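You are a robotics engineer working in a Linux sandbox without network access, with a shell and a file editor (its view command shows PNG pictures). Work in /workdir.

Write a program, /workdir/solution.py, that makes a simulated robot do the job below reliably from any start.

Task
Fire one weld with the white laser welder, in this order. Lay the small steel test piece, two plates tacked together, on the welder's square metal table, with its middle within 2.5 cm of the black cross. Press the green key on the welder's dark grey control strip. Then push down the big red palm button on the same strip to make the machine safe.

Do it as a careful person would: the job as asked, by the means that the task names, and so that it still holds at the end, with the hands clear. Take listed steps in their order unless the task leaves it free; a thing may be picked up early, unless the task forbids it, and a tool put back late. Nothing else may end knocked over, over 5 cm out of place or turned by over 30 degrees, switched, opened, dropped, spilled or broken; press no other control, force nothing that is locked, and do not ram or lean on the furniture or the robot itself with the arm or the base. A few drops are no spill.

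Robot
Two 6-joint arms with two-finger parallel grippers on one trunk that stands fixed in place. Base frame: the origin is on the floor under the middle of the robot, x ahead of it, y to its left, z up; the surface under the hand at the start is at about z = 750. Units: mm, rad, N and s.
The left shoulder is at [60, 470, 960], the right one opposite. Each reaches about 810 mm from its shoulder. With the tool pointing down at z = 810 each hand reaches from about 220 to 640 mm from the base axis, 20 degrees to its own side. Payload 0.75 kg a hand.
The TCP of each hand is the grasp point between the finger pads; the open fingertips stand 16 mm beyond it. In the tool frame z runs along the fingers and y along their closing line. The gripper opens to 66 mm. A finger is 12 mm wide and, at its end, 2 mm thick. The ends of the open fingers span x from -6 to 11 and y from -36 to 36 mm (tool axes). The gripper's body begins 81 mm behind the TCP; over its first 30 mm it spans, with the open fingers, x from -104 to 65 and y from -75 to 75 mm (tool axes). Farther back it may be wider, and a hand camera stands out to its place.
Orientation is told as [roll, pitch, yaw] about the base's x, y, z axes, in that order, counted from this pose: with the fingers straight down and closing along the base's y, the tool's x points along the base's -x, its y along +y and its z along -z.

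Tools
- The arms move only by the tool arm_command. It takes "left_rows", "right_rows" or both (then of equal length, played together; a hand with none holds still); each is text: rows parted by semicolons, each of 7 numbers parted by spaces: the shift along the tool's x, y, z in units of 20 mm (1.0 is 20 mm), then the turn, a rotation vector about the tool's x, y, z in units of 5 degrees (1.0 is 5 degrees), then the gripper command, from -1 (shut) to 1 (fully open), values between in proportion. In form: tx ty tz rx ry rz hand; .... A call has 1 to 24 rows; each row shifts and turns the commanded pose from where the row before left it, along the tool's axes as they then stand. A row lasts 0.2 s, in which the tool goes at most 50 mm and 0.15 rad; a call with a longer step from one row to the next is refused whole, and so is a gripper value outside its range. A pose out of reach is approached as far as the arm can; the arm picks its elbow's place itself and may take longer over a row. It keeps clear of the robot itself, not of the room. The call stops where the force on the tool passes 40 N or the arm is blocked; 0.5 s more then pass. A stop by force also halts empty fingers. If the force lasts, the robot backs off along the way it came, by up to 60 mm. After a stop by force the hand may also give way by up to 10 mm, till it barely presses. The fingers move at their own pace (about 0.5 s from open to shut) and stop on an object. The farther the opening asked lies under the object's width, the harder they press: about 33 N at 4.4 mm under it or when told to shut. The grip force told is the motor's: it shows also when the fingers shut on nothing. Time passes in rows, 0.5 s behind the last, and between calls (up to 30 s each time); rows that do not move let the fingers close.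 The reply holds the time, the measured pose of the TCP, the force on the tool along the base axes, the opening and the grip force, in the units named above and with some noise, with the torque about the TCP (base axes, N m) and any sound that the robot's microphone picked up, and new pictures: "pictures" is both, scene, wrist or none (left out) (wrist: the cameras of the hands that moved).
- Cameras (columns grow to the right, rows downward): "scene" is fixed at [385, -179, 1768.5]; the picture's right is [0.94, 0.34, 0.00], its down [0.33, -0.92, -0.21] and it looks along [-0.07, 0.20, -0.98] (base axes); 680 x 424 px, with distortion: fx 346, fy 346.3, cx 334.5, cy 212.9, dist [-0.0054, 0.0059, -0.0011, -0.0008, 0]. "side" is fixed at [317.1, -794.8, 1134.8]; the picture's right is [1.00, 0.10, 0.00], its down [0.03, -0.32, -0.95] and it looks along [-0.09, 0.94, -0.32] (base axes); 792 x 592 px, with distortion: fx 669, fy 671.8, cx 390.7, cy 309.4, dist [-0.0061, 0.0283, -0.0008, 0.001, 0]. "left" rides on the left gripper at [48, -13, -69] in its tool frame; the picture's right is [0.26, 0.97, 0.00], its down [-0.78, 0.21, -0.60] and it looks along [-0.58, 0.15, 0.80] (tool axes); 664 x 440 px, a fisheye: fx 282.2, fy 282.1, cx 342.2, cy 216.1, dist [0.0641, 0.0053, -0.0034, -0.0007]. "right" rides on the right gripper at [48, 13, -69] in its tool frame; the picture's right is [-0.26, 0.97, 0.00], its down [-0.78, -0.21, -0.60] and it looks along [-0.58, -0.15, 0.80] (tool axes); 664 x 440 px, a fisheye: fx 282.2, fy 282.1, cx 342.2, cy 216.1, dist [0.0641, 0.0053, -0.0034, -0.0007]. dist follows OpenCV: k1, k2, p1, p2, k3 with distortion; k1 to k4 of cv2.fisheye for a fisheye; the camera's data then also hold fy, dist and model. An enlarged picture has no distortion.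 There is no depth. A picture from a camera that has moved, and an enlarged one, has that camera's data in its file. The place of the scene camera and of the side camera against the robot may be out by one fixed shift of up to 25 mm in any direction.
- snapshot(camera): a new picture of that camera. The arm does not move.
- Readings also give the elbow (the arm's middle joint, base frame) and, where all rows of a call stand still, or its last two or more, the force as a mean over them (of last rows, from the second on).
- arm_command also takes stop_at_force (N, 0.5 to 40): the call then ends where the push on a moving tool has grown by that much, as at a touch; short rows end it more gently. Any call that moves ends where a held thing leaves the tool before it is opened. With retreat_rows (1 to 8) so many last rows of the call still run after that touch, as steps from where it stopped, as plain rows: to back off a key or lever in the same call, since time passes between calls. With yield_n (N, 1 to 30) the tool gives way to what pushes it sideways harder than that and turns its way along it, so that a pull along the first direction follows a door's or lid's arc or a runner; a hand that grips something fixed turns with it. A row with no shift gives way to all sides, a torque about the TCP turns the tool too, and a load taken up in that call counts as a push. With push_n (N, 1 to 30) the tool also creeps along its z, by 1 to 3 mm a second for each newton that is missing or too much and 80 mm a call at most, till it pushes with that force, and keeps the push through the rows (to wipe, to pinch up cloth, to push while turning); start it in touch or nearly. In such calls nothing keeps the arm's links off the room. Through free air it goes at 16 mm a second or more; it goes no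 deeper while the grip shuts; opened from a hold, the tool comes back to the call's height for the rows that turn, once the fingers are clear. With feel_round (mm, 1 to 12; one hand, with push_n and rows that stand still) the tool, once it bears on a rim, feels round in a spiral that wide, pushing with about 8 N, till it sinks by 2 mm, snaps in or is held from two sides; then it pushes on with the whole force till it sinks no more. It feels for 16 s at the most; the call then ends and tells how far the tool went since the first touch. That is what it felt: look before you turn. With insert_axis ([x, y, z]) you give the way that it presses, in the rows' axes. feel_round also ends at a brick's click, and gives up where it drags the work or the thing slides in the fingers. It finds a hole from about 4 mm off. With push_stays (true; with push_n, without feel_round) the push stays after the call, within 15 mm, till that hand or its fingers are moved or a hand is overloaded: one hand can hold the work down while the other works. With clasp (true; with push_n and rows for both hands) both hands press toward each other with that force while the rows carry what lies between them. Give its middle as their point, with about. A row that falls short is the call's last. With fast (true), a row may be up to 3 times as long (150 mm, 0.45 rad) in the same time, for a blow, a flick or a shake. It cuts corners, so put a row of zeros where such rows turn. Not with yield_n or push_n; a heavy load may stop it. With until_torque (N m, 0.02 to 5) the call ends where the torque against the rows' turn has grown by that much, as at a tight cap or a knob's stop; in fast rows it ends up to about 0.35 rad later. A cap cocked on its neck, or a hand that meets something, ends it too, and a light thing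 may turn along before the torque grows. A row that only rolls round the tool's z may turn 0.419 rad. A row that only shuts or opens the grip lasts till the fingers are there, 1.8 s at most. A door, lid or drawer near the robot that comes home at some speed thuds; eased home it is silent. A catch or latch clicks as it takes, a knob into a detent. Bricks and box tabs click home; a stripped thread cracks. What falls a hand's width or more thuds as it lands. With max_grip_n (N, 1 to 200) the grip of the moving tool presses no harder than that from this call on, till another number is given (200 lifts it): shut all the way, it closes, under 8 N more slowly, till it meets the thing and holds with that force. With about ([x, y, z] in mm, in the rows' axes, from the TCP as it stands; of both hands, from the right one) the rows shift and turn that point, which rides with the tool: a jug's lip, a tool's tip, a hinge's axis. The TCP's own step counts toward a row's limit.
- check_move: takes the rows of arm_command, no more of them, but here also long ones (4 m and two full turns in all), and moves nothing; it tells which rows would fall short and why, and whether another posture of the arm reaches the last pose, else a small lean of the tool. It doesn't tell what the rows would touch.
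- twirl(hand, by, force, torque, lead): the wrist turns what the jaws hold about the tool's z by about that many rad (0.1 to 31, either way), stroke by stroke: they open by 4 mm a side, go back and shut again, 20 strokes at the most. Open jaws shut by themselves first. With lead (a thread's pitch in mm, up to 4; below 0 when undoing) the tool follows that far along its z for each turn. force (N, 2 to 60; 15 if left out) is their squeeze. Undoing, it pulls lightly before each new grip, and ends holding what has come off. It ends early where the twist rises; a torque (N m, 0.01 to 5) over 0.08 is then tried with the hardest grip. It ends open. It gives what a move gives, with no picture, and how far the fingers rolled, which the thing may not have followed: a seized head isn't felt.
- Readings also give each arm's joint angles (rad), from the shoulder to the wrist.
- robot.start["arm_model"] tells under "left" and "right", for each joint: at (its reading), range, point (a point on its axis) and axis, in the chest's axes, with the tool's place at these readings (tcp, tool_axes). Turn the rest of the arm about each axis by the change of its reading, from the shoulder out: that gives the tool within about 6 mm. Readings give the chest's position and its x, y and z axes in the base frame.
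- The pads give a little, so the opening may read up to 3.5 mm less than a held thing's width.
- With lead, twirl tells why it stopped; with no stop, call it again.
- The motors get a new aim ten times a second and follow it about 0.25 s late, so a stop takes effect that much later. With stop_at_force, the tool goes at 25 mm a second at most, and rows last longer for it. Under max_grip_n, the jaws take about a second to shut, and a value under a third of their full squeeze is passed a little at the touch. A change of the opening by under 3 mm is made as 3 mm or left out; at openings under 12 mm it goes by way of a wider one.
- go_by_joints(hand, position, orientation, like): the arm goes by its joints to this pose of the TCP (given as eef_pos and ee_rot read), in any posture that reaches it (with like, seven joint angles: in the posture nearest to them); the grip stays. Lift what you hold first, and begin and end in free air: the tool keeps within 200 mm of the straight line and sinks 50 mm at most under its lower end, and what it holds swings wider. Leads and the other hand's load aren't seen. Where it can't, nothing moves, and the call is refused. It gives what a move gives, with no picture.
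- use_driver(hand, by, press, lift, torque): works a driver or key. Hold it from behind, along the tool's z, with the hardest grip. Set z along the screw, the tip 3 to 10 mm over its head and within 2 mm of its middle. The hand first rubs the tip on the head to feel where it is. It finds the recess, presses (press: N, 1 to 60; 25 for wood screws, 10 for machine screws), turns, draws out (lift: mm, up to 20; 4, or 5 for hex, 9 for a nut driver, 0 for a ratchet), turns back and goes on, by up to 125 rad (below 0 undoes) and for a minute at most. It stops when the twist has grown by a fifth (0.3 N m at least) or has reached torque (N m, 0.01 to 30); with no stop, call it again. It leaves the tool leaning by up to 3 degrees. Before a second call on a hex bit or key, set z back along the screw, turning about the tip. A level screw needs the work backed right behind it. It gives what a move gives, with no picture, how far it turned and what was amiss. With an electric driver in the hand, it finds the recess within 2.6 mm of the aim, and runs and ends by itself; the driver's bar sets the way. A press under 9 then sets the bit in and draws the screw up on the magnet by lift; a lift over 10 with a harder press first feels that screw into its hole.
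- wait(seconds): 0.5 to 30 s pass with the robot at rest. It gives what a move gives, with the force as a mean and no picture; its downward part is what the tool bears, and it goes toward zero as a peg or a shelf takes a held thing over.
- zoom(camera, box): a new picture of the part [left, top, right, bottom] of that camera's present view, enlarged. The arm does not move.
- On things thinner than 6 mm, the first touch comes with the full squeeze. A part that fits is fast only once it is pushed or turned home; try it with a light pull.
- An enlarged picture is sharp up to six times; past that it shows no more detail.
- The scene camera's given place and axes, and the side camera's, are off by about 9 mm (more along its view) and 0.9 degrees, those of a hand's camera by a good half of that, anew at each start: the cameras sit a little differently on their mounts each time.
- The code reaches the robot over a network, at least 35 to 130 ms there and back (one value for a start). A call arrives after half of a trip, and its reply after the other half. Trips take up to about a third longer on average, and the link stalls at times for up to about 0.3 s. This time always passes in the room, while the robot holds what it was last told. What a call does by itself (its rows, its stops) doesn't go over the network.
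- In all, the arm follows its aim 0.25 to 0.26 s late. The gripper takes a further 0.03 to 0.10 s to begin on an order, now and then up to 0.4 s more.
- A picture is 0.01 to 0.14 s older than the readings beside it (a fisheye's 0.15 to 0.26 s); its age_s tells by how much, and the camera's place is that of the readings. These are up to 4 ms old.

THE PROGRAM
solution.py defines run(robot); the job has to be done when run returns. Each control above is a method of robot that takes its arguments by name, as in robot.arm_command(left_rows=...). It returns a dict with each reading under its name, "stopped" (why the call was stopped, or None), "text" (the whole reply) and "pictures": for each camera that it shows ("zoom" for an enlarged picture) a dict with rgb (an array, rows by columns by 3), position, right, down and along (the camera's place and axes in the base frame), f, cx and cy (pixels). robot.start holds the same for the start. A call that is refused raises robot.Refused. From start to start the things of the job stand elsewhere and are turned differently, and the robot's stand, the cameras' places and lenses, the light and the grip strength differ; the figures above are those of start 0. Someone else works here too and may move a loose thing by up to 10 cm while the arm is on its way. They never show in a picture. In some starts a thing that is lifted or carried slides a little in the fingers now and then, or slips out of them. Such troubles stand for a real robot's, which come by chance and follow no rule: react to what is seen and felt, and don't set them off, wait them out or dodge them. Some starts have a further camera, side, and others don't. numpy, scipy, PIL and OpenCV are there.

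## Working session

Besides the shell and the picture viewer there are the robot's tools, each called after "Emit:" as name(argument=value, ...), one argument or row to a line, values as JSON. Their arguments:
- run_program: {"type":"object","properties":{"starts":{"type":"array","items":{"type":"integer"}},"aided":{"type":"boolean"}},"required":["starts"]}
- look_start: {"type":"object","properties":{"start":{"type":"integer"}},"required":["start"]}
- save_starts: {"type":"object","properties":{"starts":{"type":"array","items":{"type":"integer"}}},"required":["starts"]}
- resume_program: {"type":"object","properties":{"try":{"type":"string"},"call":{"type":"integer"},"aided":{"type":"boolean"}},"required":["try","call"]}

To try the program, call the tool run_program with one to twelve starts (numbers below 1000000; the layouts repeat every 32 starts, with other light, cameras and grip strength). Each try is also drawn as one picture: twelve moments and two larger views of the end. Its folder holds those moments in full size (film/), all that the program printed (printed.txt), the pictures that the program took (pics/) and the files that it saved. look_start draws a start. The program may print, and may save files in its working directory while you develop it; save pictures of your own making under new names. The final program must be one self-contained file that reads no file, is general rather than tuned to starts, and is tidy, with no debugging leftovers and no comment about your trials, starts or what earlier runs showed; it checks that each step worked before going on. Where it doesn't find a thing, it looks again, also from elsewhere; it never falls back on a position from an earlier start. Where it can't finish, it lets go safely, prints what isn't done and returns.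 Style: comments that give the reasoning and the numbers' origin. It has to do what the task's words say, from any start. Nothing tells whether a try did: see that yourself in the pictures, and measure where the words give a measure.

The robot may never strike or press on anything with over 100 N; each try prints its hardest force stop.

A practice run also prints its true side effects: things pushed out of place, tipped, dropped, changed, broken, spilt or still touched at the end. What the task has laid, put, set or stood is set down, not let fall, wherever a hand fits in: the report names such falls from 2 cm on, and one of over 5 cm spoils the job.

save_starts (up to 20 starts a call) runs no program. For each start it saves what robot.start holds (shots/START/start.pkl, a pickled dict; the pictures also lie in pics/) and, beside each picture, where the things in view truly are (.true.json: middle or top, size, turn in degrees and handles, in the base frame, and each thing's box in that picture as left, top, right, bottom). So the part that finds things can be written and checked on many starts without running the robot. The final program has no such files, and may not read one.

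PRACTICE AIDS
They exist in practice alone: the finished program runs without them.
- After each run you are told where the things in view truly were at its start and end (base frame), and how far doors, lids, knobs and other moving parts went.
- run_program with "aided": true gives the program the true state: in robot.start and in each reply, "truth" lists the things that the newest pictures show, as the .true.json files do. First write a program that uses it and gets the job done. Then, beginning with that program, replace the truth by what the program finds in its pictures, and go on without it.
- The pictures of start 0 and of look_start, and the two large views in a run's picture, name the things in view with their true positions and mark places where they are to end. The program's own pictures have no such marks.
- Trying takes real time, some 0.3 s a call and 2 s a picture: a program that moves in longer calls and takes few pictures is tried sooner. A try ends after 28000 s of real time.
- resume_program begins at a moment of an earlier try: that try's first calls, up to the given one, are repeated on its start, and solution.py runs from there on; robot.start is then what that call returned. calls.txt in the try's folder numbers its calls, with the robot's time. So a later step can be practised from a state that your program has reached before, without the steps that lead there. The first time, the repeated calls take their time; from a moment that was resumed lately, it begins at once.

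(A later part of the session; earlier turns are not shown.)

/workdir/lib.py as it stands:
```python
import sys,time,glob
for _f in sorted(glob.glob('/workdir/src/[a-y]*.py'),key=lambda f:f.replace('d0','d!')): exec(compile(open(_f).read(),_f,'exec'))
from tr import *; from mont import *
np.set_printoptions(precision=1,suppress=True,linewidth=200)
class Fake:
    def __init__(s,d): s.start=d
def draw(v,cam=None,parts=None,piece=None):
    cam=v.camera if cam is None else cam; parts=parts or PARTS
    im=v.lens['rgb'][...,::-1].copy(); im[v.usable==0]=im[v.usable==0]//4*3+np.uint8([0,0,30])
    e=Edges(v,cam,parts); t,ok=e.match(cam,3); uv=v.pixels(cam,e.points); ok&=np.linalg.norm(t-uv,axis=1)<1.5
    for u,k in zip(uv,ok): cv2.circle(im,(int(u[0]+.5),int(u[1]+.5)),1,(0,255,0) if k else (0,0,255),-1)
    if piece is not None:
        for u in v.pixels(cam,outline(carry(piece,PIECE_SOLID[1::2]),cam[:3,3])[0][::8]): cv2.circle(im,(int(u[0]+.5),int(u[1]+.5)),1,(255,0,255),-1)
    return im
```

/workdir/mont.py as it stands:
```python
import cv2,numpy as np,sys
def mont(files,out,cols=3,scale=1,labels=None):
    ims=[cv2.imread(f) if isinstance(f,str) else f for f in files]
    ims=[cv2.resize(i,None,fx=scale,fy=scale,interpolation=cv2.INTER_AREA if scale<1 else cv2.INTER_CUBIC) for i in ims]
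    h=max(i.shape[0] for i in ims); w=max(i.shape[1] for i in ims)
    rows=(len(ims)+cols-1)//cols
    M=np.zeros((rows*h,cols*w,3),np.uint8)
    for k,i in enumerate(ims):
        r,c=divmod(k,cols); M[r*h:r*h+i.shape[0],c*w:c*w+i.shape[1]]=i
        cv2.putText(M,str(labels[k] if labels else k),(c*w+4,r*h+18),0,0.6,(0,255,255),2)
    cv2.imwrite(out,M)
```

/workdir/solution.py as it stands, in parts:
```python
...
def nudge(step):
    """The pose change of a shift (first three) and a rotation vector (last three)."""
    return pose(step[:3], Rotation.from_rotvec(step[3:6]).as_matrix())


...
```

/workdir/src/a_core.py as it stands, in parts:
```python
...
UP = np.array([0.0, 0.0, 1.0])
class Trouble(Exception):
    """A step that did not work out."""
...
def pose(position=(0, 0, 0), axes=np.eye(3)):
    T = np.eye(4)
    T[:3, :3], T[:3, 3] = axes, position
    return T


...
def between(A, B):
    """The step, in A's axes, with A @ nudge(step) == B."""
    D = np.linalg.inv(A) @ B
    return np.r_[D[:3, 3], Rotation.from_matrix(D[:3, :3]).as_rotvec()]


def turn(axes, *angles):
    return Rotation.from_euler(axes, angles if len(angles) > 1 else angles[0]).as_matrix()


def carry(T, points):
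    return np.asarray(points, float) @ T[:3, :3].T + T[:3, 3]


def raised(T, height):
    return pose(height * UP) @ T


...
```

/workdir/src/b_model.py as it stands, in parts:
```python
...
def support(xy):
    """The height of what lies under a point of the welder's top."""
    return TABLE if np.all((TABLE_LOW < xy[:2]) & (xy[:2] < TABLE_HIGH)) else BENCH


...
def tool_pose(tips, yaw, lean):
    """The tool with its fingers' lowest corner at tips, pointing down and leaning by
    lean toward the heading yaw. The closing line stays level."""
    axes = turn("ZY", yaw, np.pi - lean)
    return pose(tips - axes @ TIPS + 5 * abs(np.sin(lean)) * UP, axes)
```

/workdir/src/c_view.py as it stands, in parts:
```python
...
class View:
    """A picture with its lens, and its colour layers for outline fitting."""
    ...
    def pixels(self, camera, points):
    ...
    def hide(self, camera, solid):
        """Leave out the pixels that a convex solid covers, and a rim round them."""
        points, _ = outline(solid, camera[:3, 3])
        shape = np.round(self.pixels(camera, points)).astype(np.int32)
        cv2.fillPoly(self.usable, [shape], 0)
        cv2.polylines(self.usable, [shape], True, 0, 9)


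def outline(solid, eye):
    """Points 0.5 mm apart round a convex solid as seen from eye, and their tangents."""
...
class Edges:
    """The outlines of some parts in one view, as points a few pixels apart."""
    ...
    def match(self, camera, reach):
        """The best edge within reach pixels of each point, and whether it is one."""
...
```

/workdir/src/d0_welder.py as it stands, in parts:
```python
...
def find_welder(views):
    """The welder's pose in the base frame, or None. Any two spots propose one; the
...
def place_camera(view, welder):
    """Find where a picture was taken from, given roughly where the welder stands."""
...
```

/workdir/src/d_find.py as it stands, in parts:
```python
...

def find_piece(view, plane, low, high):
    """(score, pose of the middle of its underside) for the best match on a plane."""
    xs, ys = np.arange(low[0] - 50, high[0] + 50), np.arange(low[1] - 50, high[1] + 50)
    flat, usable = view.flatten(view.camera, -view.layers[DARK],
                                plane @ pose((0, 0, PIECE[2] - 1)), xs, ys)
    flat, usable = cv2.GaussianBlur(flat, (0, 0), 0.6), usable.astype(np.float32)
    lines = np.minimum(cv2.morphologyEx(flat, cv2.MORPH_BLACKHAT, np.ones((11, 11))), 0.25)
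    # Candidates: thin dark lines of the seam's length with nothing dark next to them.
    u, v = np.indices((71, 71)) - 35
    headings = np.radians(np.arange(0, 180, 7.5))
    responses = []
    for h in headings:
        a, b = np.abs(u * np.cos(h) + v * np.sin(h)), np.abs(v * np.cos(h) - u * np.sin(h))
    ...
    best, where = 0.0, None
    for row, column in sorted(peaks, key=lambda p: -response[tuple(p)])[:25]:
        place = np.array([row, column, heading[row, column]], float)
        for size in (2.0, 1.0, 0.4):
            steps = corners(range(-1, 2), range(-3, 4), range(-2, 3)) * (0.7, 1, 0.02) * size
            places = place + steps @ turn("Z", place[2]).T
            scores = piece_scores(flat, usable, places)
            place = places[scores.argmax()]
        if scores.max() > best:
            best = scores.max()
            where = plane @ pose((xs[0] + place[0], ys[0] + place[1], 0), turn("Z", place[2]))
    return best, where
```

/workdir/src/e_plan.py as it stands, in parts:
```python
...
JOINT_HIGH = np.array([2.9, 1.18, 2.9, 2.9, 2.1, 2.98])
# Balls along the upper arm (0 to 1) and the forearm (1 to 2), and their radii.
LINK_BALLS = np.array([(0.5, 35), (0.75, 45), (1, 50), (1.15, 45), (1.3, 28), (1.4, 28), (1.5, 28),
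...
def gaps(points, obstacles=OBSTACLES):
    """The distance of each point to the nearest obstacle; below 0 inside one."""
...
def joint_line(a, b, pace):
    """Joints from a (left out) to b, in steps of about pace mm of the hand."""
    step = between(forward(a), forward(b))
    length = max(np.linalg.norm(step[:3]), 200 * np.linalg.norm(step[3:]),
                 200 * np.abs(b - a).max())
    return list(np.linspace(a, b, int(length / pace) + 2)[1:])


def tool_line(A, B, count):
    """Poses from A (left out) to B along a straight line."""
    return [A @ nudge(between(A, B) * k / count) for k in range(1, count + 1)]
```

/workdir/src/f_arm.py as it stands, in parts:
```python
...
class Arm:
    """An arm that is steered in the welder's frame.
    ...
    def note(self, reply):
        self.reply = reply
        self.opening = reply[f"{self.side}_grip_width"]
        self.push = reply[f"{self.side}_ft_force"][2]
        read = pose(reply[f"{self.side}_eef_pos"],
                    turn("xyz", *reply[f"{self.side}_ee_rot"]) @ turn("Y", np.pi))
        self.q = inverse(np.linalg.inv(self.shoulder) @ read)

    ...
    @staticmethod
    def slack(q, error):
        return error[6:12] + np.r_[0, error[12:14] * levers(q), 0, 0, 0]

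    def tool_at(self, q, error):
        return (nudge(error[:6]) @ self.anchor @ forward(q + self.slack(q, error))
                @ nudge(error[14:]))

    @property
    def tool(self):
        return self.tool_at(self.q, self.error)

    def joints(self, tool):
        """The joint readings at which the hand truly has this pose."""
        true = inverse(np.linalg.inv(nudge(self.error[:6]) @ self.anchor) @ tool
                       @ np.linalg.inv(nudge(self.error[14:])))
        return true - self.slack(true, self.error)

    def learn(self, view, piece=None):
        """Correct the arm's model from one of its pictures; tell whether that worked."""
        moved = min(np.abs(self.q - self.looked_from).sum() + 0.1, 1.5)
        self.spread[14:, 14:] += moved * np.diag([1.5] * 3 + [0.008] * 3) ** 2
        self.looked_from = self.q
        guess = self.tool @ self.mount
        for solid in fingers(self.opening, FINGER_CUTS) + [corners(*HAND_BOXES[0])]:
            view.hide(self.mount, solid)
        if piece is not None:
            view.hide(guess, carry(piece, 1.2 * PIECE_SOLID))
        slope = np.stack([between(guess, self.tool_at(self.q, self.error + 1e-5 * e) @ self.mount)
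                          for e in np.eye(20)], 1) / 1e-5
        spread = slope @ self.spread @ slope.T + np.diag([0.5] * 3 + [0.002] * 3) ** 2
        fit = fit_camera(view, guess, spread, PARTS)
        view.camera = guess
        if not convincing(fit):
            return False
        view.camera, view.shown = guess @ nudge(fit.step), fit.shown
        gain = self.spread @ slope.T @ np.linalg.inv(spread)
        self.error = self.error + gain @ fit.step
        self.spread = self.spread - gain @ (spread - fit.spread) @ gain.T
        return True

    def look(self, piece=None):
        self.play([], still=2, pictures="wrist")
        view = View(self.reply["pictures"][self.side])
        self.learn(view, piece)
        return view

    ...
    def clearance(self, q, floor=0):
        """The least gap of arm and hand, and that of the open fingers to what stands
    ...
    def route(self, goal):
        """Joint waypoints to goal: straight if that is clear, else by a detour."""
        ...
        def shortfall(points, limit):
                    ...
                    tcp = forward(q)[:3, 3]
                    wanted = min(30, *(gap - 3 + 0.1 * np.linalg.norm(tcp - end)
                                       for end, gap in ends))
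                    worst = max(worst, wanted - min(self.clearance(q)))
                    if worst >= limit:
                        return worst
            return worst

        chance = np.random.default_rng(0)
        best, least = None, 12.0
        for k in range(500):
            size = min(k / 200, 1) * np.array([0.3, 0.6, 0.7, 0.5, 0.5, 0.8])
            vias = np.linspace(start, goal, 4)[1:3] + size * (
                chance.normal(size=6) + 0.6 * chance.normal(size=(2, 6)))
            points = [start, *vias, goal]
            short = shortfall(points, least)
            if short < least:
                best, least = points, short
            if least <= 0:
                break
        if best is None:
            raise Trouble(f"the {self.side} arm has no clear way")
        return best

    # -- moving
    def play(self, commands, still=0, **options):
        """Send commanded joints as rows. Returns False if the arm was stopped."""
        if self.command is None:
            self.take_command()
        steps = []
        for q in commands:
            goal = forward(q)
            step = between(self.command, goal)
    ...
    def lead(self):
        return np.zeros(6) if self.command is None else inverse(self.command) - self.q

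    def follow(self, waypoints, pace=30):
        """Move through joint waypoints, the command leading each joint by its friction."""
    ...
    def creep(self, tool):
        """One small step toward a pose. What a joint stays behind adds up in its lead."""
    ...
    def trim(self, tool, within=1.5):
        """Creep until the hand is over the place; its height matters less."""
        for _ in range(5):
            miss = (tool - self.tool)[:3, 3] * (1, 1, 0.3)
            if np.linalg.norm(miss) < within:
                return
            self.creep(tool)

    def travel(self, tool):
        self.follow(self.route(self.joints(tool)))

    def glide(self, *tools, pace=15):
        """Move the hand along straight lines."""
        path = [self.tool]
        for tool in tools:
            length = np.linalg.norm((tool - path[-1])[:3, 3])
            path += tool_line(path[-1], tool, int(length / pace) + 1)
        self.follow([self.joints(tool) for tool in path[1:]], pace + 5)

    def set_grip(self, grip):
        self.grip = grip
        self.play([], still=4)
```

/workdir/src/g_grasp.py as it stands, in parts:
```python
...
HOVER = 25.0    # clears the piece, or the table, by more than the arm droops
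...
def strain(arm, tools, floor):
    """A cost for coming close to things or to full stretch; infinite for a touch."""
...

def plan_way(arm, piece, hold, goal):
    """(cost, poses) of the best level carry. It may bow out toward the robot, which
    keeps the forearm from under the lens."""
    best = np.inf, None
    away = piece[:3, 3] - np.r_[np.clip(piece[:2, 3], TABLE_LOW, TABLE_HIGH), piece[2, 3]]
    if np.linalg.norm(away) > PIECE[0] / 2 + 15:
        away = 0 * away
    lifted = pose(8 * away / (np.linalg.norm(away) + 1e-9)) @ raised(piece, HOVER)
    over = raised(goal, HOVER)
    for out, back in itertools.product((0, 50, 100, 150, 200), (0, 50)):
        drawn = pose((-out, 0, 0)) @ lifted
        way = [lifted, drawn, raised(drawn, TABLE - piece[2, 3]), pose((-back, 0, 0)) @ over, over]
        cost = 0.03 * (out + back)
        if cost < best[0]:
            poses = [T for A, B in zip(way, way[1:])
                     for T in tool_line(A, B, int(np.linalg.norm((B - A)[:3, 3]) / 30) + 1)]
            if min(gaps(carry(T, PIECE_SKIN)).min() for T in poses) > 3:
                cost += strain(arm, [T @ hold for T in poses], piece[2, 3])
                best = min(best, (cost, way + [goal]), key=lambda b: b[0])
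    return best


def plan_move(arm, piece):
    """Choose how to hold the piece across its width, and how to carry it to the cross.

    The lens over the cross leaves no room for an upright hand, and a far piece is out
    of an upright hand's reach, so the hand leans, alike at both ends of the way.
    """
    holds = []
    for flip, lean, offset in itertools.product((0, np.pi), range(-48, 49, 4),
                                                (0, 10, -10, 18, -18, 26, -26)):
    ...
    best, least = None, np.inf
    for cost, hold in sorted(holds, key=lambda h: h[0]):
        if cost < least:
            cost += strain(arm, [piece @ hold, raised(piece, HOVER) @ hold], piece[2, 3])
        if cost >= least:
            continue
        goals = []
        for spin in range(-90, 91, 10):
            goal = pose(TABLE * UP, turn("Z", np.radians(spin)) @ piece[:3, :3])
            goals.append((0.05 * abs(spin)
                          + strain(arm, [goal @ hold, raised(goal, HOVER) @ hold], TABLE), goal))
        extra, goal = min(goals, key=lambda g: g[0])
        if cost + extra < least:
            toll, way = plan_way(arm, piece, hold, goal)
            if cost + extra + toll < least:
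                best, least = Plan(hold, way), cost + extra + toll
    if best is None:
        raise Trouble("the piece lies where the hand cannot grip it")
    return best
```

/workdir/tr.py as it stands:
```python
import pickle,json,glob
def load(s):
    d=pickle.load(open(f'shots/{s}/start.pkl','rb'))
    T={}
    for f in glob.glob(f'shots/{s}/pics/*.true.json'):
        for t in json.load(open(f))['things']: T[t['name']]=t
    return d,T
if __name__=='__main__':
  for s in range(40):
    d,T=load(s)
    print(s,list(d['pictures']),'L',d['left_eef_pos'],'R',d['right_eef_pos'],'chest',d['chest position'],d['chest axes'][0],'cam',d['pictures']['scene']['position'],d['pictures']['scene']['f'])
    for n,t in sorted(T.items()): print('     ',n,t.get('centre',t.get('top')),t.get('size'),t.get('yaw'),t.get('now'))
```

```bash
cd /workdir && export OMP_NUM_THREADS=1 && python3 - <<'E'
s=open('src/f_arm.py').read()
a=s.index("        chance = np.random.default_rng(0)"); b=s.index("    # -- moving")
s=s[:a]+'''        # Detours are drawn at random: ever more tucked in, or near the best so far.
        chance = np.random.default_rng(0)
        best = np.linspace(start, goal, 4)
        least = shortfall(best, np.inf)
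        for k in range(600):
            if least <= 0:
                break
            points = best.copy()
            if k % 2:
                points[1:3] = start + np.sort(chance.random((2, 1)), 0) * (goal - start)
                points[1:3, 1:5] += min(k / 100, 1) * chance.random() * (TUCKED - points[1:3, 1:5])
            points[1:3] += chance.normal(size=(2, 6)) * 0.25 * chance.random()
            short = shortfall(points, least)
            if short < least:
                best, least = points, short
        if least > 12:
            raise Trouble(f"the {self.side} arm has no clear way")
        return best

'''+s[b:]
open('src/f_arm.py','w').write(s)
s=open('src/e_plan.py').read()
s=s.replace("# Balls along","TUCKED = np.array([-0.65, 2.55, 0, 1.25])   # shoulder to bend: the hand hangs over the platform\n# Balls along")
open('src/e_plan.py','w').write(s)
s=open('src/g_grasp.py').read()
a=s.index("def plan_way"); b=s.index("def plan_move")
s=s[:a]+'''def plan_way(arm, piece, hold, goal):
    """(cost, poses) of the best level carry. Before it rises, it may swing to the right
    and draw in toward the robot, which takes the forearm out from under the lens."""
    best = np.inf, None
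    away = piece[:3, 3] - np.r_[np.clip(piece[:2, 3], TABLE_LOW, TABLE_HIGH), piece[2, 3]]
    if np.linalg.norm(away) > PIECE[0] / 2 + 15:
        away = 0 * away
    lifted = pose(8 * away / (np.linalg.norm(away) + 1e-9)) @ raised(piece, HOVER)
    over = raised(goal, HOVER)
    for swing, out, back in itertools.product((0, 0.1, 0.2), (0, 60, 120, 180), (0, 50)):
        swung = arm.anchor @ pose(axes=turn("Z", -swing)) @ np.linalg.inv(arm.anchor) @ lifted
        swung = pose(swung[:3, 3], piece[:3, :3])
        drawn = pose((-out, 0, 0)) @ swung
        way = [lifted, swung, drawn, raised(drawn, TABLE - piece[2, 3]),
               pose((-back, 0, 0)) @ over, over]
        cost = 0.03 * (600 * swing + out + back)
        if cost < best[0]:
            poses = [T for A, B in zip(way, way[1:])
                     for T in tool_line(A, B, int(np.linalg.norm((B - A)[:3, 3]) / 30 + 0.99))]
            if all(gaps(carry(T, PIECE_SKIN)).min() > 3 for T in poses):
                cost += strain(arm, [T @ hold for T in poses], piece[2, 3])
                best = min(best, (cost, way + [goal]), key=lambda b: b[0])
    return best


'''+s[b:]
s=s.replace("def plan_move(arm, piece):","def plan_move(arm, piece, place):").replace("pose(TABLE * UP, turn(","pose(place, turn(")
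s=s.replace('''    if best is None:
        raise Trouble("the piece lies where the hand cannot grip it")
''','')
open('src/g_grasp.py','w').write(s)
E
cat > t4.py <<'E'
from lib import *
for s in range(int(sys.argv[1]),32,2):
    if len(sys.argv)>2 and str(s) not in sys.argv[2:]: continue
    d,T=load(s); o=np.array(T['laser welder table']['top'])*[1,1,0]; c=np.array(T['tacked steel coupon']['centre'])-o
    a=Arm(Fake(d),'left',pose(o)); a.learn(View(d['pictures']['left']))
    P=pose((c[0],c[1],750),turn('Z',np.pi/2))
    for place in ((0,0,790),(-70,-95,790)):
        t=time.time(); p=plan_move(a,P,place)
        if p is None: print(s,'none'); continue
        t1=time.time()-t
        G=P@p.hold; lean=np.degrees(np.arcsin(-G[2,0])); off=carry(p.hold,TIPS)[0]
        q=a.joints(G); qg=a.joints(p.way[-1]@p.hold); t=time.time()
        try:
            r=a.route(a.joints(raised(G,HOVER))); L=[q_ for x,y in zip(r,r[1:]) for q_ in joint_line(x,y,30)]; rr=(len(L),round(min(min(a.clearance(x)) for x in L)))
        except Trouble as e: rr=e
        cl=[a.clearance(a.joints(T@p.hold))[0] for A,B in zip(p.way,p.way[1:]) for T in tool_line(A,B,5)]
        print(s,o[:2],c[:2].round(),'lean %.0f off %.0f spin %.0f'%(lean,off,np.degrees(between(P,p.way[-1])[5])),'out',(p.way[1]-p.way[0])[:2,3].round(),round(p.way[1][0,3]-p.way[2][0,3]),'el %.2f tw %.2f %.2f'%(q[2],q[5],qg[5]),np.round(a.clearance(q,750)),np.round(a.clearance(qg,790))[0],'way',round(min(cl)),'t %.1f'%t1,rr,'%.1f'%(time.time()-t))
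E
python3 t4.py 0 12 28 14 30 > o0.txt 2>&1 & python3 t4.py 1 1 5 11 15 21 31 > o1.txt 2>&1; wait; cat o0.txt o1.txt | sort -n -s
```

```text
1 [420. 350.] [ 153. -260.] lean 28 off -10 spin 30 out [0. 0.] 180 el 0.66 tw 1.20 1.70 [ 7. 54.] 13.0 way 0 t 0.7 (18, 0) 0.1
1 [420. 350.] [ 153. -260.] lean 28 off -10 spin 10 out [0. 0.] 60 el 0.66 tw 1.20 1.78 [ 7. 54.] 37.0 way 0 t 0.8 (18, 0) 0.1
5 none
5 [370. 300.] [ 123. -270.] lean -12 off 0 spin 10 out [0. 0.] 60 el 0.71 tw -2.21 -2.24 [ 5. 66.] 30.0 way 3 t 0.9 (12, 3) 0.1
11 [370. 300.] [ 100. -357.] lean 28 off 18 spin 40 out [0. 0.] 120 el 0.77 tw 0.98 1.75 [22.  7.] 22.0 way 20 t 2.0 (43, 3) 3.9
11 [370. 300.] [ 100. -357.] lean 28 off 18 spin 10 out [0. 0.] 60 el 0.77 tw 0.98 1.82 [22.  7.] 42.0 way 20 t 1.1 (43, 3) 2.7
12 none
12 none
14 [420. 350.] [ 119. -262.] lean -24 off 0 spin 30 out [-85. -88.] 60 el 0.94 tw -1.87 -1.53 [17. 45.] 34.0 way 21 t 3.7 (20, 19) 0.2
14 [420. 350.] [ 119. -262.] lean -20 off 0 spin 20 out [-41. -46.] 0 el 0.88 tw -1.95 -1.85 [22. 50.] 44.0 way 22 t 0.5 (20, 23) 0.2
15 none
15 [420. 300.] [  89. -206.] lean -4 off 0 spin 0 out [0. 0.] 60 el 0.85 tw -2.27 -2.28 [23. 20.] 37.0 way 26 t 0.1 (21, 24) 0.1
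21 [420. 300.] [ 107. -252.] lean -28 off -18 spin 40 out [-93. -84.] 0 el 0.87 tw -2.01 -1.76 [ 8. 48.] 37.0 way 19 t 3.5 (18, 8) 0.1
21 [420. 300.] [ 107. -252.] lean -16 off 0 spin 20 out [0. 0.] 60 el 0.71 tw -2.19 -2.36 [16. 46.] 41.0 way 15 t 0.3 (18, 15) 0.1
28 none
28 [420. 350.] [ 151. -213.] lean 12 off 0 spin 10 out [0. 0.] 60 el 0.63 tw 1.11 1.07 [ 5. 20.] 35.0 way -7 t 0.5 (20, 1) 0.1
30 [420. 300.] [  74. -355.] lean 48 off 0 spin 40 out [0. 0.] 60 el 0.86 tw 1.44 2.73 [15. 13.] 15.0 way 14 t 2.5 (18, 13) 0.0
30 [420. 300.] [  74. -355.] lean 44 off 0 spin 0 out [0. 0.] 60 el 0.80 tw 1.31 2.38 [22. 12.] 22.0 way 22 t 0.3 (18, 12) 0.1
31 [370. 350.] [  72. -367.] lean -36 off 10 spin 30 out [0. 0.] 120 el 1.31 tw -1.76 -0.73 [20.  8.] 31.0 way 19 t 1.8 (13, 8) 0.0
31 [370. 350.] [  72. -367.] lean -36 off 10 spin 0 out [0. 0.] 60 el 1.31 tw -1.76 -0.75 [20.  8.] 31.0 way 19 t 1.2 (13, 8) 0.0
```

```bash
cd /workdir && export OMP_NUM_THREADS=1 && python3 - <<'E'
s=open('src/e_plan.py').read()
s=s.replace("TUCKED = np.array([-0.65, 2.55, 0, 1.25]) ","TUCKED = np.array([-0.5, 2.42, 0, 1.22])  ")
open('src/e_plan.py','w').write(s)
s=open('src/d_find.py').read()
s=s.replace('''def find_piece(view, plane, low, high):
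    """(score, pose of the middle of its underside) for the best match on a plane."""
''','''def match_piece(view, height, low, high):
    """(score, pose of the middle of its underside) for the best match at one height."""
''').replace("plane @ pose((0, 0, PIECE[2] - 1)), xs, ys)","pose((height + PIECE[2] - 1) * UP), xs, ys)")
s=s.replace('''        if scores.max() > best:
            best = scores.max()
            where = plane @ pose((xs[0] + place[0], ys[0] + place[1], 0), turn("Z", place[2]))
    return best, where
''','''        middle = np.array([xs[0] + place[0], ys[0] + place[1], height])
        if scores.max() > best and support(middle) == height:
            best, where = scores.max(), pose(middle, turn("Z", place[2]))
    return best, where


def find_piece(views, near=None):
    """The piece's pose on the bench or the table, or None. In full view it scores 0.5
    to 0.85, other things under 0.5; less will do right where it is expected."""
    found = [match_piece(view, *area) for view in views
             for area in ((BENCH, (-170, -640), (330, 200)), (TABLE, TABLE_LOW, TABLE_HIGH))]
    score, piece = max(found, key=lambda f: f[0])
    if near is not None and score < 0.55:
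        close, there = max((match_piece(view, near[2, 3], near[:2, 3], near[:2, 3])
                            for view in views), key=lambda f: f[0])
        if close > 0.35 and apart(there, near) < 15:
            return there
    return piece if score > 0.5 else None


def apart(A, B):
    return np.linalg.norm((A - B)[:3, 3])

''')
open('src/d_find.py','w').write(s)
s=open('src/f_arm.py').read()
s=s.replace('''    def set_grip(''','''    def touch_down(self, tool):
        """Lower the hand onto a pose by short steps until it sinks no more; returns how
        far over the pose it is then. Each step against a solid thing adds about 2 N."""
        stalls = 0
        for _ in range(60):
            height = (self.tool - tool)[2, 3]
            # Friction alone may swallow a step or two, so far from the pose try longer.
            if stalls >= (3 if height < 3 else 6) or height < -10:
                break
            self.creep(raised(tool, height - (2.2 if stalls else max(2.2, 0.4 * height))))
            stalls = stalls + 1 if height - (self.tool - tool)[2, 3] < 0.8 else 0
        return height

    def set_grip(''')
open('src/f_arm.py','w').write(s)
E
cat > src/h_job.py <<'E'
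# ------------------------------------------------------------------ the job
class Job:
    def __init__(self, robot):
        self.robot = robot
        views = {name: View(robot.start["pictures"][name]) for name in ("scene", "right", "left")}
        welder = find_welder(list(views.values()))
        self.right = Arm(robot, "right", welder)
        self.right.learn(views["right"])
        self.right.travel(STANDBY)
        self.first_views = [self.right.look()]
        self.left = Arm(robot, "left", self.right.welder)
        if self.left.learn(views["left"]):
            self.first_views.append(views["left"])
        if place_camera(views["scene"], welder):
            self.first_views.append(views["scene"])

    def approach(self, piece):
        arm = self.left
        for _ in range(5):
            plan = plan_move(arm, piece, TABLE * UP)
            if plan is None:
                raise Trouble("no grip")
            arm.travel(plan.way[3] @ plan.hold)
            seen = find_piece([arm.look(piece)], piece)
            if seen is None:
                raise Trouble("lost")
            if apart(seen, piece) < 10:
                piece = alike(seen, piece)
                arm.glide(*[T @ plan.hold for T in (*plan.way[2:0:-1], raised(piece, HOVER))])
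                arm.trim(raised(piece, HOVER) @ plan.hold)
                seen = find_piece([arm.look(piece)], piece)
                if seen is None:
                    raise Trouble("lost")
                if apart(seen, piece) < 10:
                    return alike(seen, piece), plan
            piece = seen
        raise Trouble("moving")

    def lay_piece(self):
        arm = self.left
        piece, plan = self.approach(find_piece(self.first_views))
        log("touch", arm.touch_down(piece @ plan.hold))
        arm.look(piece)
        arm.set_grip(-1)
        log("width", arm.opening)
        arm.look(piece)
        arm.glide(plan.way[0] @ plan.hold)
        arm.look(arm.tool @ np.linalg.inv(plan.hold))
        arm.glide(*[T @ plan.hold for T in plan.way[1:-1]])
        arm.look(arm.tool @ np.linalg.inv(plan.hold))
        log("width", arm.opening)
        log("touch", arm.touch_down(plan.way[-1] @ plan.hold))
        arm.set_grip(1)
        arm.glide(*[T @ plan.hold for T in plan.way[-2:-4:-1]])
        find_piece([arm.look(plan.way[-1])], plan.way[-1])
        arm.follow(arm.route(PARKED))
        find_piece([arm.look(plan.way[-1])], plan.way[-1])

    def press(self, top, travel):
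        arm = self.right
        arm.set_grip(-1)
        tool = tool_pose(top, 0, 0)
        arm.travel(raised(tool, 70))
        arm.look()
        arm.glide(raised(tool, 20))
        arm.trim(raised(tool, 20))
        arm.look()
        log("touch", arm.touch_down(tool))
        for k in range(14):
            arm.creep(raised(tool, (arm.tool - tool)[2, 3] - 2.2))
            if k % 3 == 0:
                arm.look()
            if arm.push > 32:
                break
        arm.glide(raised(tool, 70))
        for k in range(4):
            arm.look()
            self.robot.wait(seconds=1)


def alike(piece, other):
    """The same pose of the piece, taken from the end that agrees with the other pose."""
    return piece if piece[:3, 0] @ other[:3, 0] > 0 else piece @ pose(axes=turn("Z", np.pi))


STANDBY = tool_pose(RED + (-20, 30, 130), 0, 0)
PARKED = np.r_[-0.7, TUCKED, -0.5]


def run(robot):
    job = Job(robot)
    job.lay_piece()
    job.press(KEY, KEY_TRAVEL)
    job.press(RED, RED_TRAVEL)
    job.right.travel(STANDBY)
E
python3 - <<'E'
s=open('/workdir/src/f_arm.py').read()
s=s.replace('''    def joints(self, tool):''','''    @property
    def welder(self):
        """The welder's pose in the base frame, as this arm has come to know it."""
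        return self.shoulder @ np.linalg.inv(nudge(self.error[:6]) @ self.anchor)

    def joints(self, tool):''')
open('/workdir/src/f_arm.py','w').write(s)
E
cat > src/z_dev.py <<'E'


# ---- development only
import sys as _sys, traceback as _tb, pickle as _pk
np.set_printoptions(precision=1, suppress=True, linewidth=220)
_L = []; _V = []; _N = [0]
def log(*a): _L.append(' '.join(('%.1f' % x if isinstance(x, float) else str(x)) for x in a))
def _who():
    return '<'.join([f.name for f in _tb.extract_stack()[::-1] if f.name not in ('_who', '_note', 'play', '_learn', '_fp', '_call', '<listcomp>', '<genexpr>')][:2])
def _draw(v, piece=None):
    cam = v.camera; im = v.lens['rgb'][..., ::-1].copy()
    e = Edges(v, cam, PARTS)
    if len(e.points):
        t, ok = e.match(cam, 3); uv = v.pixels(cam, e.points); ok &= np.linalg.norm(t - uv, axis=1) < 1.5
        for u, k in zip(uv, ok): cv2.circle(im, (int(u[0] + .5), int(u[1] + .5)), 1, (0, 255, 0) if k else (0, 0, 255), -1)
    if piece is not None:
        for u in v.pixels(cam, outline(carry(piece, PIECE_SOLID[1::2]), cam[:3, 3])[0][::8]): cv2.circle(im, (int(u[0] + .5), int(u[1] + .5)), 1, (255, 0, 255), -1)
    return im
_note0, _learn0, _fp0, _mp0, _run0 = Arm.note, Arm.learn, find_piece, match_piece, run
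def _note(s, r):
    _note0(s, r)
    extra = [l for l in r['text'].split('\n') if l and not l.startswith(('clock', 'left_', 'right_', 'chest', 'pictures', 'picture'))]
    log(_N[0], 't', r['clock'], s.side[0], _who(), 'tips', carry(s.tool, TIPS), 'lead', np.round(s.lead() * 1000).astype(int), 'F', r[s.side + '_ft_force'], 'w', s.opening, '|'.join(extra)[:150])
def _learn(s, v, piece=None):
    T = s.tool; ok = _learn0(s, v, piece); n = sum(c for c, f in v.shown.values())
    v.k = len(_V); v.piece = None; v.state = (s.side, s.mount, s.opening, s.reply['clock']); _V.append(v)
    log('   LOOK', v.k, ok, n, '%.2f' % (sum(c * f for c, f in v.shown.values()) / max(n, 1)), (s.tool - T)[:3, 3], np.degrees(between(T, s.tool)[3:]), 'tips', carry(s.tool, TIPS))
    return ok
def _p(p): return None if p is None else (p[:3, 3], round(float(np.degrees(np.arctan2(p[1, 0], p[0, 0])) % 180), 1))
def _mp(v, *a):
    r = _mp0(v, *a)
    if r[0] > .3: log('      match', getattr(v, 'k', 'scene'), '%.2f' % r[0], _p(r[1]))
    return r
def _fp(views, near=None):
    views = list(views); p = _fp0(views, near)
    for v in views:
        v.piece = p
        if not hasattr(v, 'k'): v.k = len(_V); v.state = None; _V.append(v)
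    log('   PIECE', _p(p)); return p
Arm.note, Arm.learn, find_piece, match_piece = _note, _learn, _fp, _mp
class _R:
    def __init__(s, r):
        s.r = r; s.start = r.start; s.Refused = r.Refused; s.last = None
        T = {t['name']: t for t in r.start.get('truth', [])}
        s.o = np.array(T['laser welder emergency stop']['centre']) * [1, 1, 0] + [90, 700, 0] if 'laser welder emergency stop' in T else np.zeros(3)
    def __getattr__(s, n):
        def _call(**k):
            _N[0] += 1; d = getattr(s.r, n)(**k)
            T = {t['name']: t for t in d.get('truth') or []}
            if d.get('pictures') and T:
                c = T.get('tacked steel coupon', {})
                log('   TRUTH', np.array(c['centre']) - s.o if c else None, c.get('yaw'), [(k[13:], t.get('now')) for k, t in T.items() if 'key' in k or 'stop' in k])
            return d
        return _call
def run(robot):
    _L.clear(); _V.clear(); _N[0] = 0
    try: _run0(_R(robot))
    except Exception as e:
        log(_tb.format_exc()); print('EXC', repr(e)[:150])
    open('log.txt', 'w').write('\n'.join(_L).replace('array', '') + '\n')
    for v in _V: cv2.imwrite('look%02d.jpg' % v.k, _draw(v, v.piece))
    _pk.dump([(v.lens, v.camera, v.usable, v.piece, v.state) for v in _V], open('views.pkl', 'wb'))
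E
cat > build.py <<'E'
import sys,glob
fs=sorted(glob.glob('/workdir/src/[0a-y]*.py'),key=lambda f:f.replace('d0','d!'))
if 'dev' in sys.argv: fs.append('/workdir/src/z_dev.py')
s=''.join(open(f).read() for f in fs); compile(s,'solution.py','exec'); open('/workdir/solution.py','w').write(s); print(s.count('\n'),'lines')
E
python3 build.py dev
```

```text
1006 lines
```

Emit:
run_program(
  starts=[2,9],
  aided=true,
)

```text
start 2: the program ran to its end; ended at 28 s after 6 calls; force stops 0; side effects: none; picture: runs/006_start2/film.png
truly, at the start (base frame, mm): tacked steel coupon middle [450.0, 105.0, 754.0], turned -90.0 degrees; laser welder table top [470.0, 350.0, 790.0], turned -90.0 degrees; laser welder weld key middle [380.0, -70.0, 756.0], slid to -0.0 (shut 0.0, open 4.0); laser welder emergency stop middle [380.0, -350.0, 774.0], slid to 0.0 (shut 0.0, open 8.0); laser welder main switch middle [380.0, 50.0, 761.0], turned to 90.0 degrees (shut 0.0, open 90.0)
truly, at the end (base frame, mm): tacked steel coupon middle [450.0, 105.0, 754.0], turned -90.0 degrees; laser welder table top [470.0, 350.0, 790.0], turned -90.0 degrees; laser welder weld key middle [380.0, -70.0, 756.0], slid to -0.0 (shut 0.0, open 4.0); laser welder emergency stop middle [380.0, -350.0, 774.0], slid to 0.0 (shut 0.0, open 8.0); laser welder main switch middle [380.0, 50.0, 761.0], turned to 90.0 degrees (shut 0.0, open 90.0); scanner turntable power switch middle [337.0, -642.0, 742.0], turned to -0.0 degrees (shut 0.0, open 50.0); scanner turntable platter middle [470.0, -730.0, 782.0], turned to 0.0 degrees (shut 0.0, open 360.0)
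truly, parts that move: laser welder weld key slides from 0 (shut) to 4 (open) mm: -0 at the start, -0 to -0 on the way, -0 at the end; laser welder emergency stop slides from 0 (shut) to 8 (open) mm: 0 at the start, 0 to 0 on the way, 0 at the end; laser welder main switch turns from 0 (shut) to 90 (open) degrees: 90 at the start, 90 to 90 on the way, 90 at the end; scanner turntable power switch turns from 0 (shut) to 50 (open) degrees: -0 at the start, -0 to -0 on the way, -0 at the end; scanner turntable platter turns from 0 (shut) to 360 (open) degrees: 0 at the start, 0 to 0 on the way, 0 at the end
EXC Trouble('lost')

start 9: the program ran to its end; ended at 29 s after 6 calls; force stops 0; side effects: none; picture: runs/006_start9/film.png
truly, at the start (base frame, mm): tacked steel coupon middle [509.0, 21.0, 754.0], turned -90.0 degrees; laser welder table top [420.0, 350.0, 790.0], turned -90.0 degrees; laser welder weld key middle [330.0, -70.0, 756.0], slid to -0.0 (shut 0.0, open 4.0); laser welder emergency stop middle [330.0, -350.0, 774.0], slid to 0.0 (shut 0.0, open 8.0); laser welder main switch middle [330.0, 50.0, 761.0], turned to 90.0 degrees (shut 0.0, open 90.0)
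truly, at the end (base frame, mm): tacked steel coupon middle [509.0, 21.0, 754.0], turned -90.0 degrees; laser welder table top [420.0, 350.0, 790.0], turned -90.0 degrees; laser welder weld key middle [330.0, -70.0, 756.0], slid to -0.0 (shut 0.0, open 4.0); laser welder emergency stop middle [330.0, -350.0, 774.0], slid to 0.0 (shut 0.0, open 8.0); laser welder main switch middle [330.0, 50.0, 761.0], turned to 90.0 degrees (shut 0.0, open 90.0); scanner turntable power switch middle [287.0, -642.0, 742.0], turned to -0.0 degrees (shut 0.0, open 50.0)
truly, parts that move: laser welder weld key slides from 0 (shut) to 4 (open) mm: -0 at the start, -0 to -0 on the way, -0 at the end; laser welder emergency stop slides from 0 (shut) to 8 (open) mm: 0 at the start, 0 to 0 on the way, 0 at the end; laser welder main switch turns from 0 (shut) to 90 (open) degrees: 90 at the start, 90 to 90 on the way, 90 at the end; scanner turntable power switch turns from 0 (shut) to 50 (open) degrees: -0 at the start, -0 to -0 on the way, -0 at the end
EXC Trouble('lost')
```

```bash
cd /workdir && cat > m.py <<'E'
import sys,glob
from mont import *
r=sys.argv[1]; ks=sys.argv[2:]
fs=[f'runs/{r}/look{int(k):02d}.jpg' for k in ks] or sorted(glob.glob(f'runs/{r}/look*.jpg'))
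mont(fs,'v/m.png',2 if len(fs)<=4 else 3,1 if len(fs)<=4 else .75,[f[-6:-4] for f in fs])
E
grep -v "^  File\|^    [a-z]" runs/006_start2/log.txt | cut -c1-200; grep "match\|LOOK\|PIECE" runs/006_start9/log.txt; python3 -c "
from mont import *
mont(['runs/006_start2/look01.jpg','runs/006_start2/look04.jpg','runs/006_start9/look01.jpg','runs/006_start9/look04.jpg'],'v/m.png',2)"
```

```text
0 t 0.0 r __init__<__init__ tips [-164.8 -491.5 1039.4] lead [0 0 0 0 0 0] F [0.4, 0.8, 0.4] w 65.9 
   LOOK 0 True 283 0.94 [  0.2 -13.1  13.8] [-1.2 -1.9 -1. ] tips [-164.1 -504.3 1053.1]
1 t 3.9 r take_command<follow tips [-163.9 -503.9 1051.8] lead [ 0 -3  0  0  0  0] F [0.5, 0.6, 4.4] w 65.9 
2 t 6.4 r follow<travel tips [-112.9 -668.4  912.6] lead [-10 -34   6   2  -7  -6] F [13.1, 5.6, 0.1] w 65.9 right joints allow a turn about the tool's z of: [2.618, -3.491]
   TRUTH [ -20. -245.  754.] -90.0 [('weld key', -0.0), ('emergency stop', 0.0)]
3 t 7.4 r look<__init__ tips [-113.2 -668.9  912.7] lead [ -9 -31   2   1  -4  -6] F [12.2, 6.6, 0.0] w 65.9 right joints allow a turn about the tool's z of: [2.618, -3.491]
   LOOK 1 True 284 0.96 [-2.4 -3.4  1.3] [ 0.2 -0.2  0.1] tips [-115.5 -672.3  913.9]
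3 t 0.0 l __init__<__init__ tips [-151.6 -231.7  990.6] lead [0 0 0 0 0 0] F [-0.4, 0.4, -0.2] w 65.9 
   LOOK 2 True 184 0.88 [10.  -0.5  1.5] [1.8 2.1 1.6] tips [-142.2 -232.6  992.3]
      match 2 0.71 (([ -20.2, -244.4,  750. ]), 88.4)
      match scene 0.69 (([ -22. , -244.3,  750. ]), 91.1)
      match scene 0.39 (([-112. ,  -82.1,  790. ]), 92.9)
   PIECE (([ -20.2, -244.4,  750. ]), 88.4)
4 t 23.6 l take_command<follow tips [-142.  -232.8  990.8] lead [ 0 -3 -1 -1  2  1] F [0.4, -0.6, 4.3] w 65.9 
5 t 27.4 l follow<travel tips [ -22.9 -241.7  808.7] lead [ 1 -6  4 -3 -7 -6] F [1.4, -2.4, 5.6] w 65.9 left joints allow a turn about the tool's z of: [4.887, -1.047]
   TRUTH [ -20. -245.  754.] -90.0 [('weld key', -0.0), ('emergency stop', 0.0)]
6 t 28.4 l look<approach tips [ -22.8 -241.8  808.7] lead [ 1 -6  4 -3 -7 -3] F [2.1, -2.2, 4.7] w 65.9 left joints allow a turn about the tool's z of: [4.887, -1.047]
   LOOK 4 True 72 0.94 [-0.6  0.  -1. ] [0.1 0.1 0.2] tips [ -23.4 -241.8  807.7]
   PIECE None
Traceback (most recent call last):
<run_path>.Trouble: lost

   LOOK 0 True 258 0.95 [28.4  2.   1.7] [-0.1  1.4 -1.9] tips [-127.9 -553.  1118.5]
   LOOK 1 True 277 0.96 [-6.7  1.4 -1.2] [ 0.2 -0.   0.1] tips [-119.6 -669.5  912.7]
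   LOOK 2 True 164 0.89 [ 3.3 -4.9 -0.9] [-2.8 -5.9  1.4] tips [ -70.9 -296.   987.7]
      match 1 0.31 (([ 238.6, -558.6,  750. ]), 91.1)
      match 2 0.54 (([  88.4, -327.3,  750. ]), 88.2)
      match 2 0.37 (([-130. ,   19.8,  790. ]), 177.0)
      match scene 0.74 (([  89.4, -328. ,  750. ]), 90.0)
      match scene 0.30 (([-84.7,  70. , 790. ]), 1.1)
   PIECE (([  89.4, -328. ,  750. ]), 90.0)
   LOOK 4 True 196 1.00 [-2.5 -0.5 -2. ] [-0.5 -0.4 -0.1] tips [ -82.6 -368.5  806. ]
   PIECE None
```

View /workdir/v/m.png

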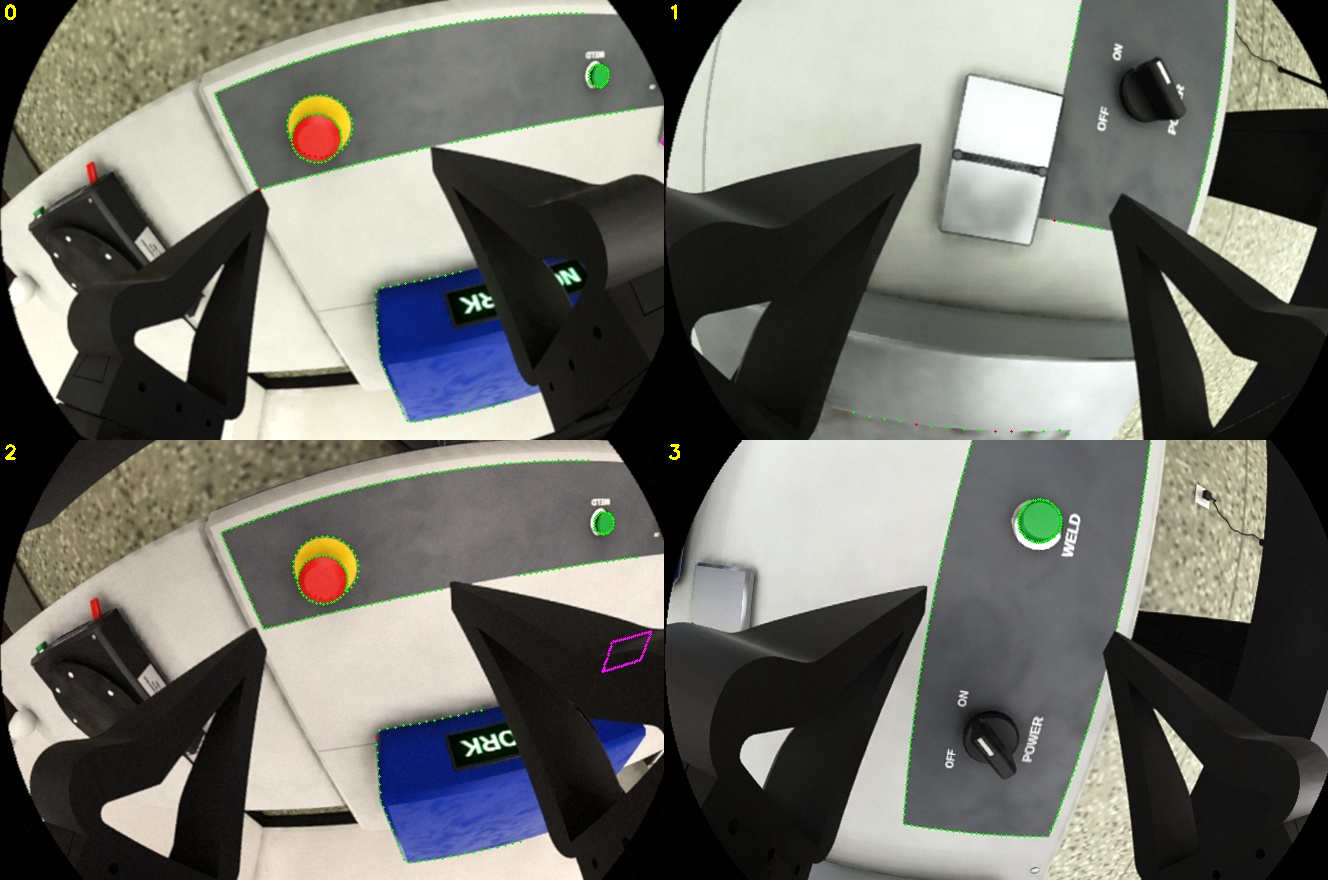

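```bash
cd /workdir && export OMP_NUM_THREADS=1 && python3 - <<'E'
s=open('src/f_arm.py').read()
s=s.replace('''        if piece is not None:
            view.hide(guess, carry(piece, 1.2 * PIECE_SOLID))
''','''        usable = view.usable.copy()
        if piece is not None:       # its edges are not the welder's
            view.hide(guess, carry(piece, 1.2 * PIECE_SOLID))
''').replace("        view.camera = guess\n","        view.camera, view.usable = guess, usable\n")
open('src/f_arm.py','w').write(s)
s=open('src/h_job.py').read()
a=s.index("            arm.travel(plan.way[3]"); b=s.index('        raise Trouble("moving")')
s=s[:a]+'''            high = strain(arm, [raised(piece, 60) @ plan.hold], piece[2, 3]) < 15
            for height in (60 if high else HOVER, HOVER):
                arm.travel(raised(piece, height) @ plan.hold)
                seen = find_piece([arm.look(piece)], piece)
                if seen is None:
                    raise Trouble("lost")
                moved, piece = apart(seen, piece) > 10, alike(seen, piece)
                if moved:
                    break
            else:
                arm.trim(raised(piece, 18) @ plan.hold)
                return piece, plan
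'''+s[b:]
open('src/h_job.py','w').write(s)
s=open('src/g_grasp.py').read()
s=s.replace("0.03 * (600 * swing + out + back)","0.06 * (900 * swing + out + back)")
open('src/g_grasp.py','w').write(s)
s=open('src/z_dev.py').read()
s=s.replace("'left_', 'right_',","'left_', 'right_', 'left joints allow', 'right joints allow',")
open('src/z_dev.py','w').write(s)
E
python3 build.py dev
```

```text
1005 lines
```

Emit:
run_program(
  starts=[2,9],
  aided=true,
)

```text
start 2: the program ran to its end; ended at 87 s after 55 calls; force stops 2, the hardest at 43 N; side effects: welder weld is still touched; picture: runs/007_start2/film.png
truly, at the start (base frame, mm): tacked steel coupon middle [450.0, 105.0, 754.0], turned -90.0 degrees; laser welder table top [470.0, 350.0, 790.0], turned -90.0 degrees; laser welder weld key middle [380.0, -70.0, 756.0], slid to -0.0 (shut 0.0, open 4.0); laser welder emergency stop middle [380.0, -350.0, 774.0], slid to 0.0 (shut 0.0, open 8.0); laser welder main switch middle [380.0, 50.0, 761.0], turned to 90.0 degrees (shut 0.0, open 90.0)
truly, at the end (base frame, mm): tacked steel coupon middle [471.0, 349.0, 794.0], turned -61.0 degrees; laser welder table top [470.0, 350.0, 790.0], turned -90.0 degrees; laser welder weld key middle [380.0, -70.0, 752.0], slid to 3.9 (shut 0.0, open 4.0); laser welder emergency stop middle [380.0, -350.0, 774.0], slid to 0.0 (shut 0.0, open 8.0); laser welder main switch middle [380.0, 50.0, 761.0], turned to 90.0 degrees (shut 0.0, open 90.0)
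truly, parts that move: laser welder weld key slides from 0 (shut) to 4 (open) mm: -0 at the start, -0 to 4 on the way, 3.9 at the end; laser welder emergency stop slides from 0 (shut) to 8 (open) mm: 0 at the start, 0 to 0 on the way, 0 at the end; laser welder main switch turns from 0 (shut) to 90 (open) degrees: 90 at the start, 90 to 90 on the way, 90 at the end; scanner turntable power switch turns from 0 (shut) to 50 (open) degrees: -0 at the start, -0 to -0 on the way, -0 at the end; scanner turntable platter turns from 0 (shut) to 360 (open) degrees: 0 at the start, 0 to 0 on the way, 0 at the end
EXC Trouble('the right arm was stopped: stopped in row 1 (right hand): the force on the tool passed its limit at 43 N (the readings are from after the sto

start 9: the program ran to its end; ended at 88 s after 51 calls; force stops 1, the hardest at 40 N; side effects: welder weld is still touched; picture: runs/007_start9/film.png
truly, at the start (base frame, mm): tacked steel coupon middle [509.0, 21.0, 754.0], turned -90.0 degrees; laser welder table top [420.0, 350.0, 790.0], turned -90.0 degrees; laser welder weld key middle [330.0, -70.0, 756.0], slid to -0.0 (shut 0.0, open 4.0); laser welder emergency stop middle [330.0, -350.0, 774.0], slid to 0.0 (shut 0.0, open 8.0); laser welder main switch middle [330.0, 50.0, 761.0], turned to 90.0 degrees (shut 0.0, open 90.0)
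truly, at the end (base frame, mm): tacked steel coupon middle [426.0, 349.0, 794.0], turned -39.0 degrees; laser welder table top [420.0, 350.0, 790.0], turned -90.0 degrees; laser welder weld key middle [330.0, -70.0, 752.0], slid to 3.8 (shut 0.0, open 4.0); laser welder emergency stop middle [330.0, -350.0, 774.0], slid to 0.0 (shut 0.0, open 8.0); laser welder main switch middle [330.0, 50.0, 761.0], turned to 90.0 degrees (shut 0.0, open 90.0)
truly, parts that move: laser welder weld key slides from 0 (shut) to 4 (open) mm: -0 at the start, -0 to 4 on the way, 3.8 at the end; laser welder emergency stop slides from 0 (shut) to 8 (open) mm: 0 at the start, 0 to 0 on the way, 0 at the end; laser welder main switch turns from 0 (shut) to 90 (open) degrees: 90 at the start, 90 to 90 on the way, 90 at the end; scanner turntable power switch turns from 0 (shut) to 50 (open) degrees: -0 at the start, -0 to -0 on the way, -0 at the end; scanner turntable platter turns from 0 (shut) to 360 (open) degrees: 0 at the start, 0 to 0 on the way, 0 at the end
EXC Trouble('the right arm was stopped: stopped in row 1 (right hand): the force on the tool passed its limit at 40 N (the readings are from after the sto
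```

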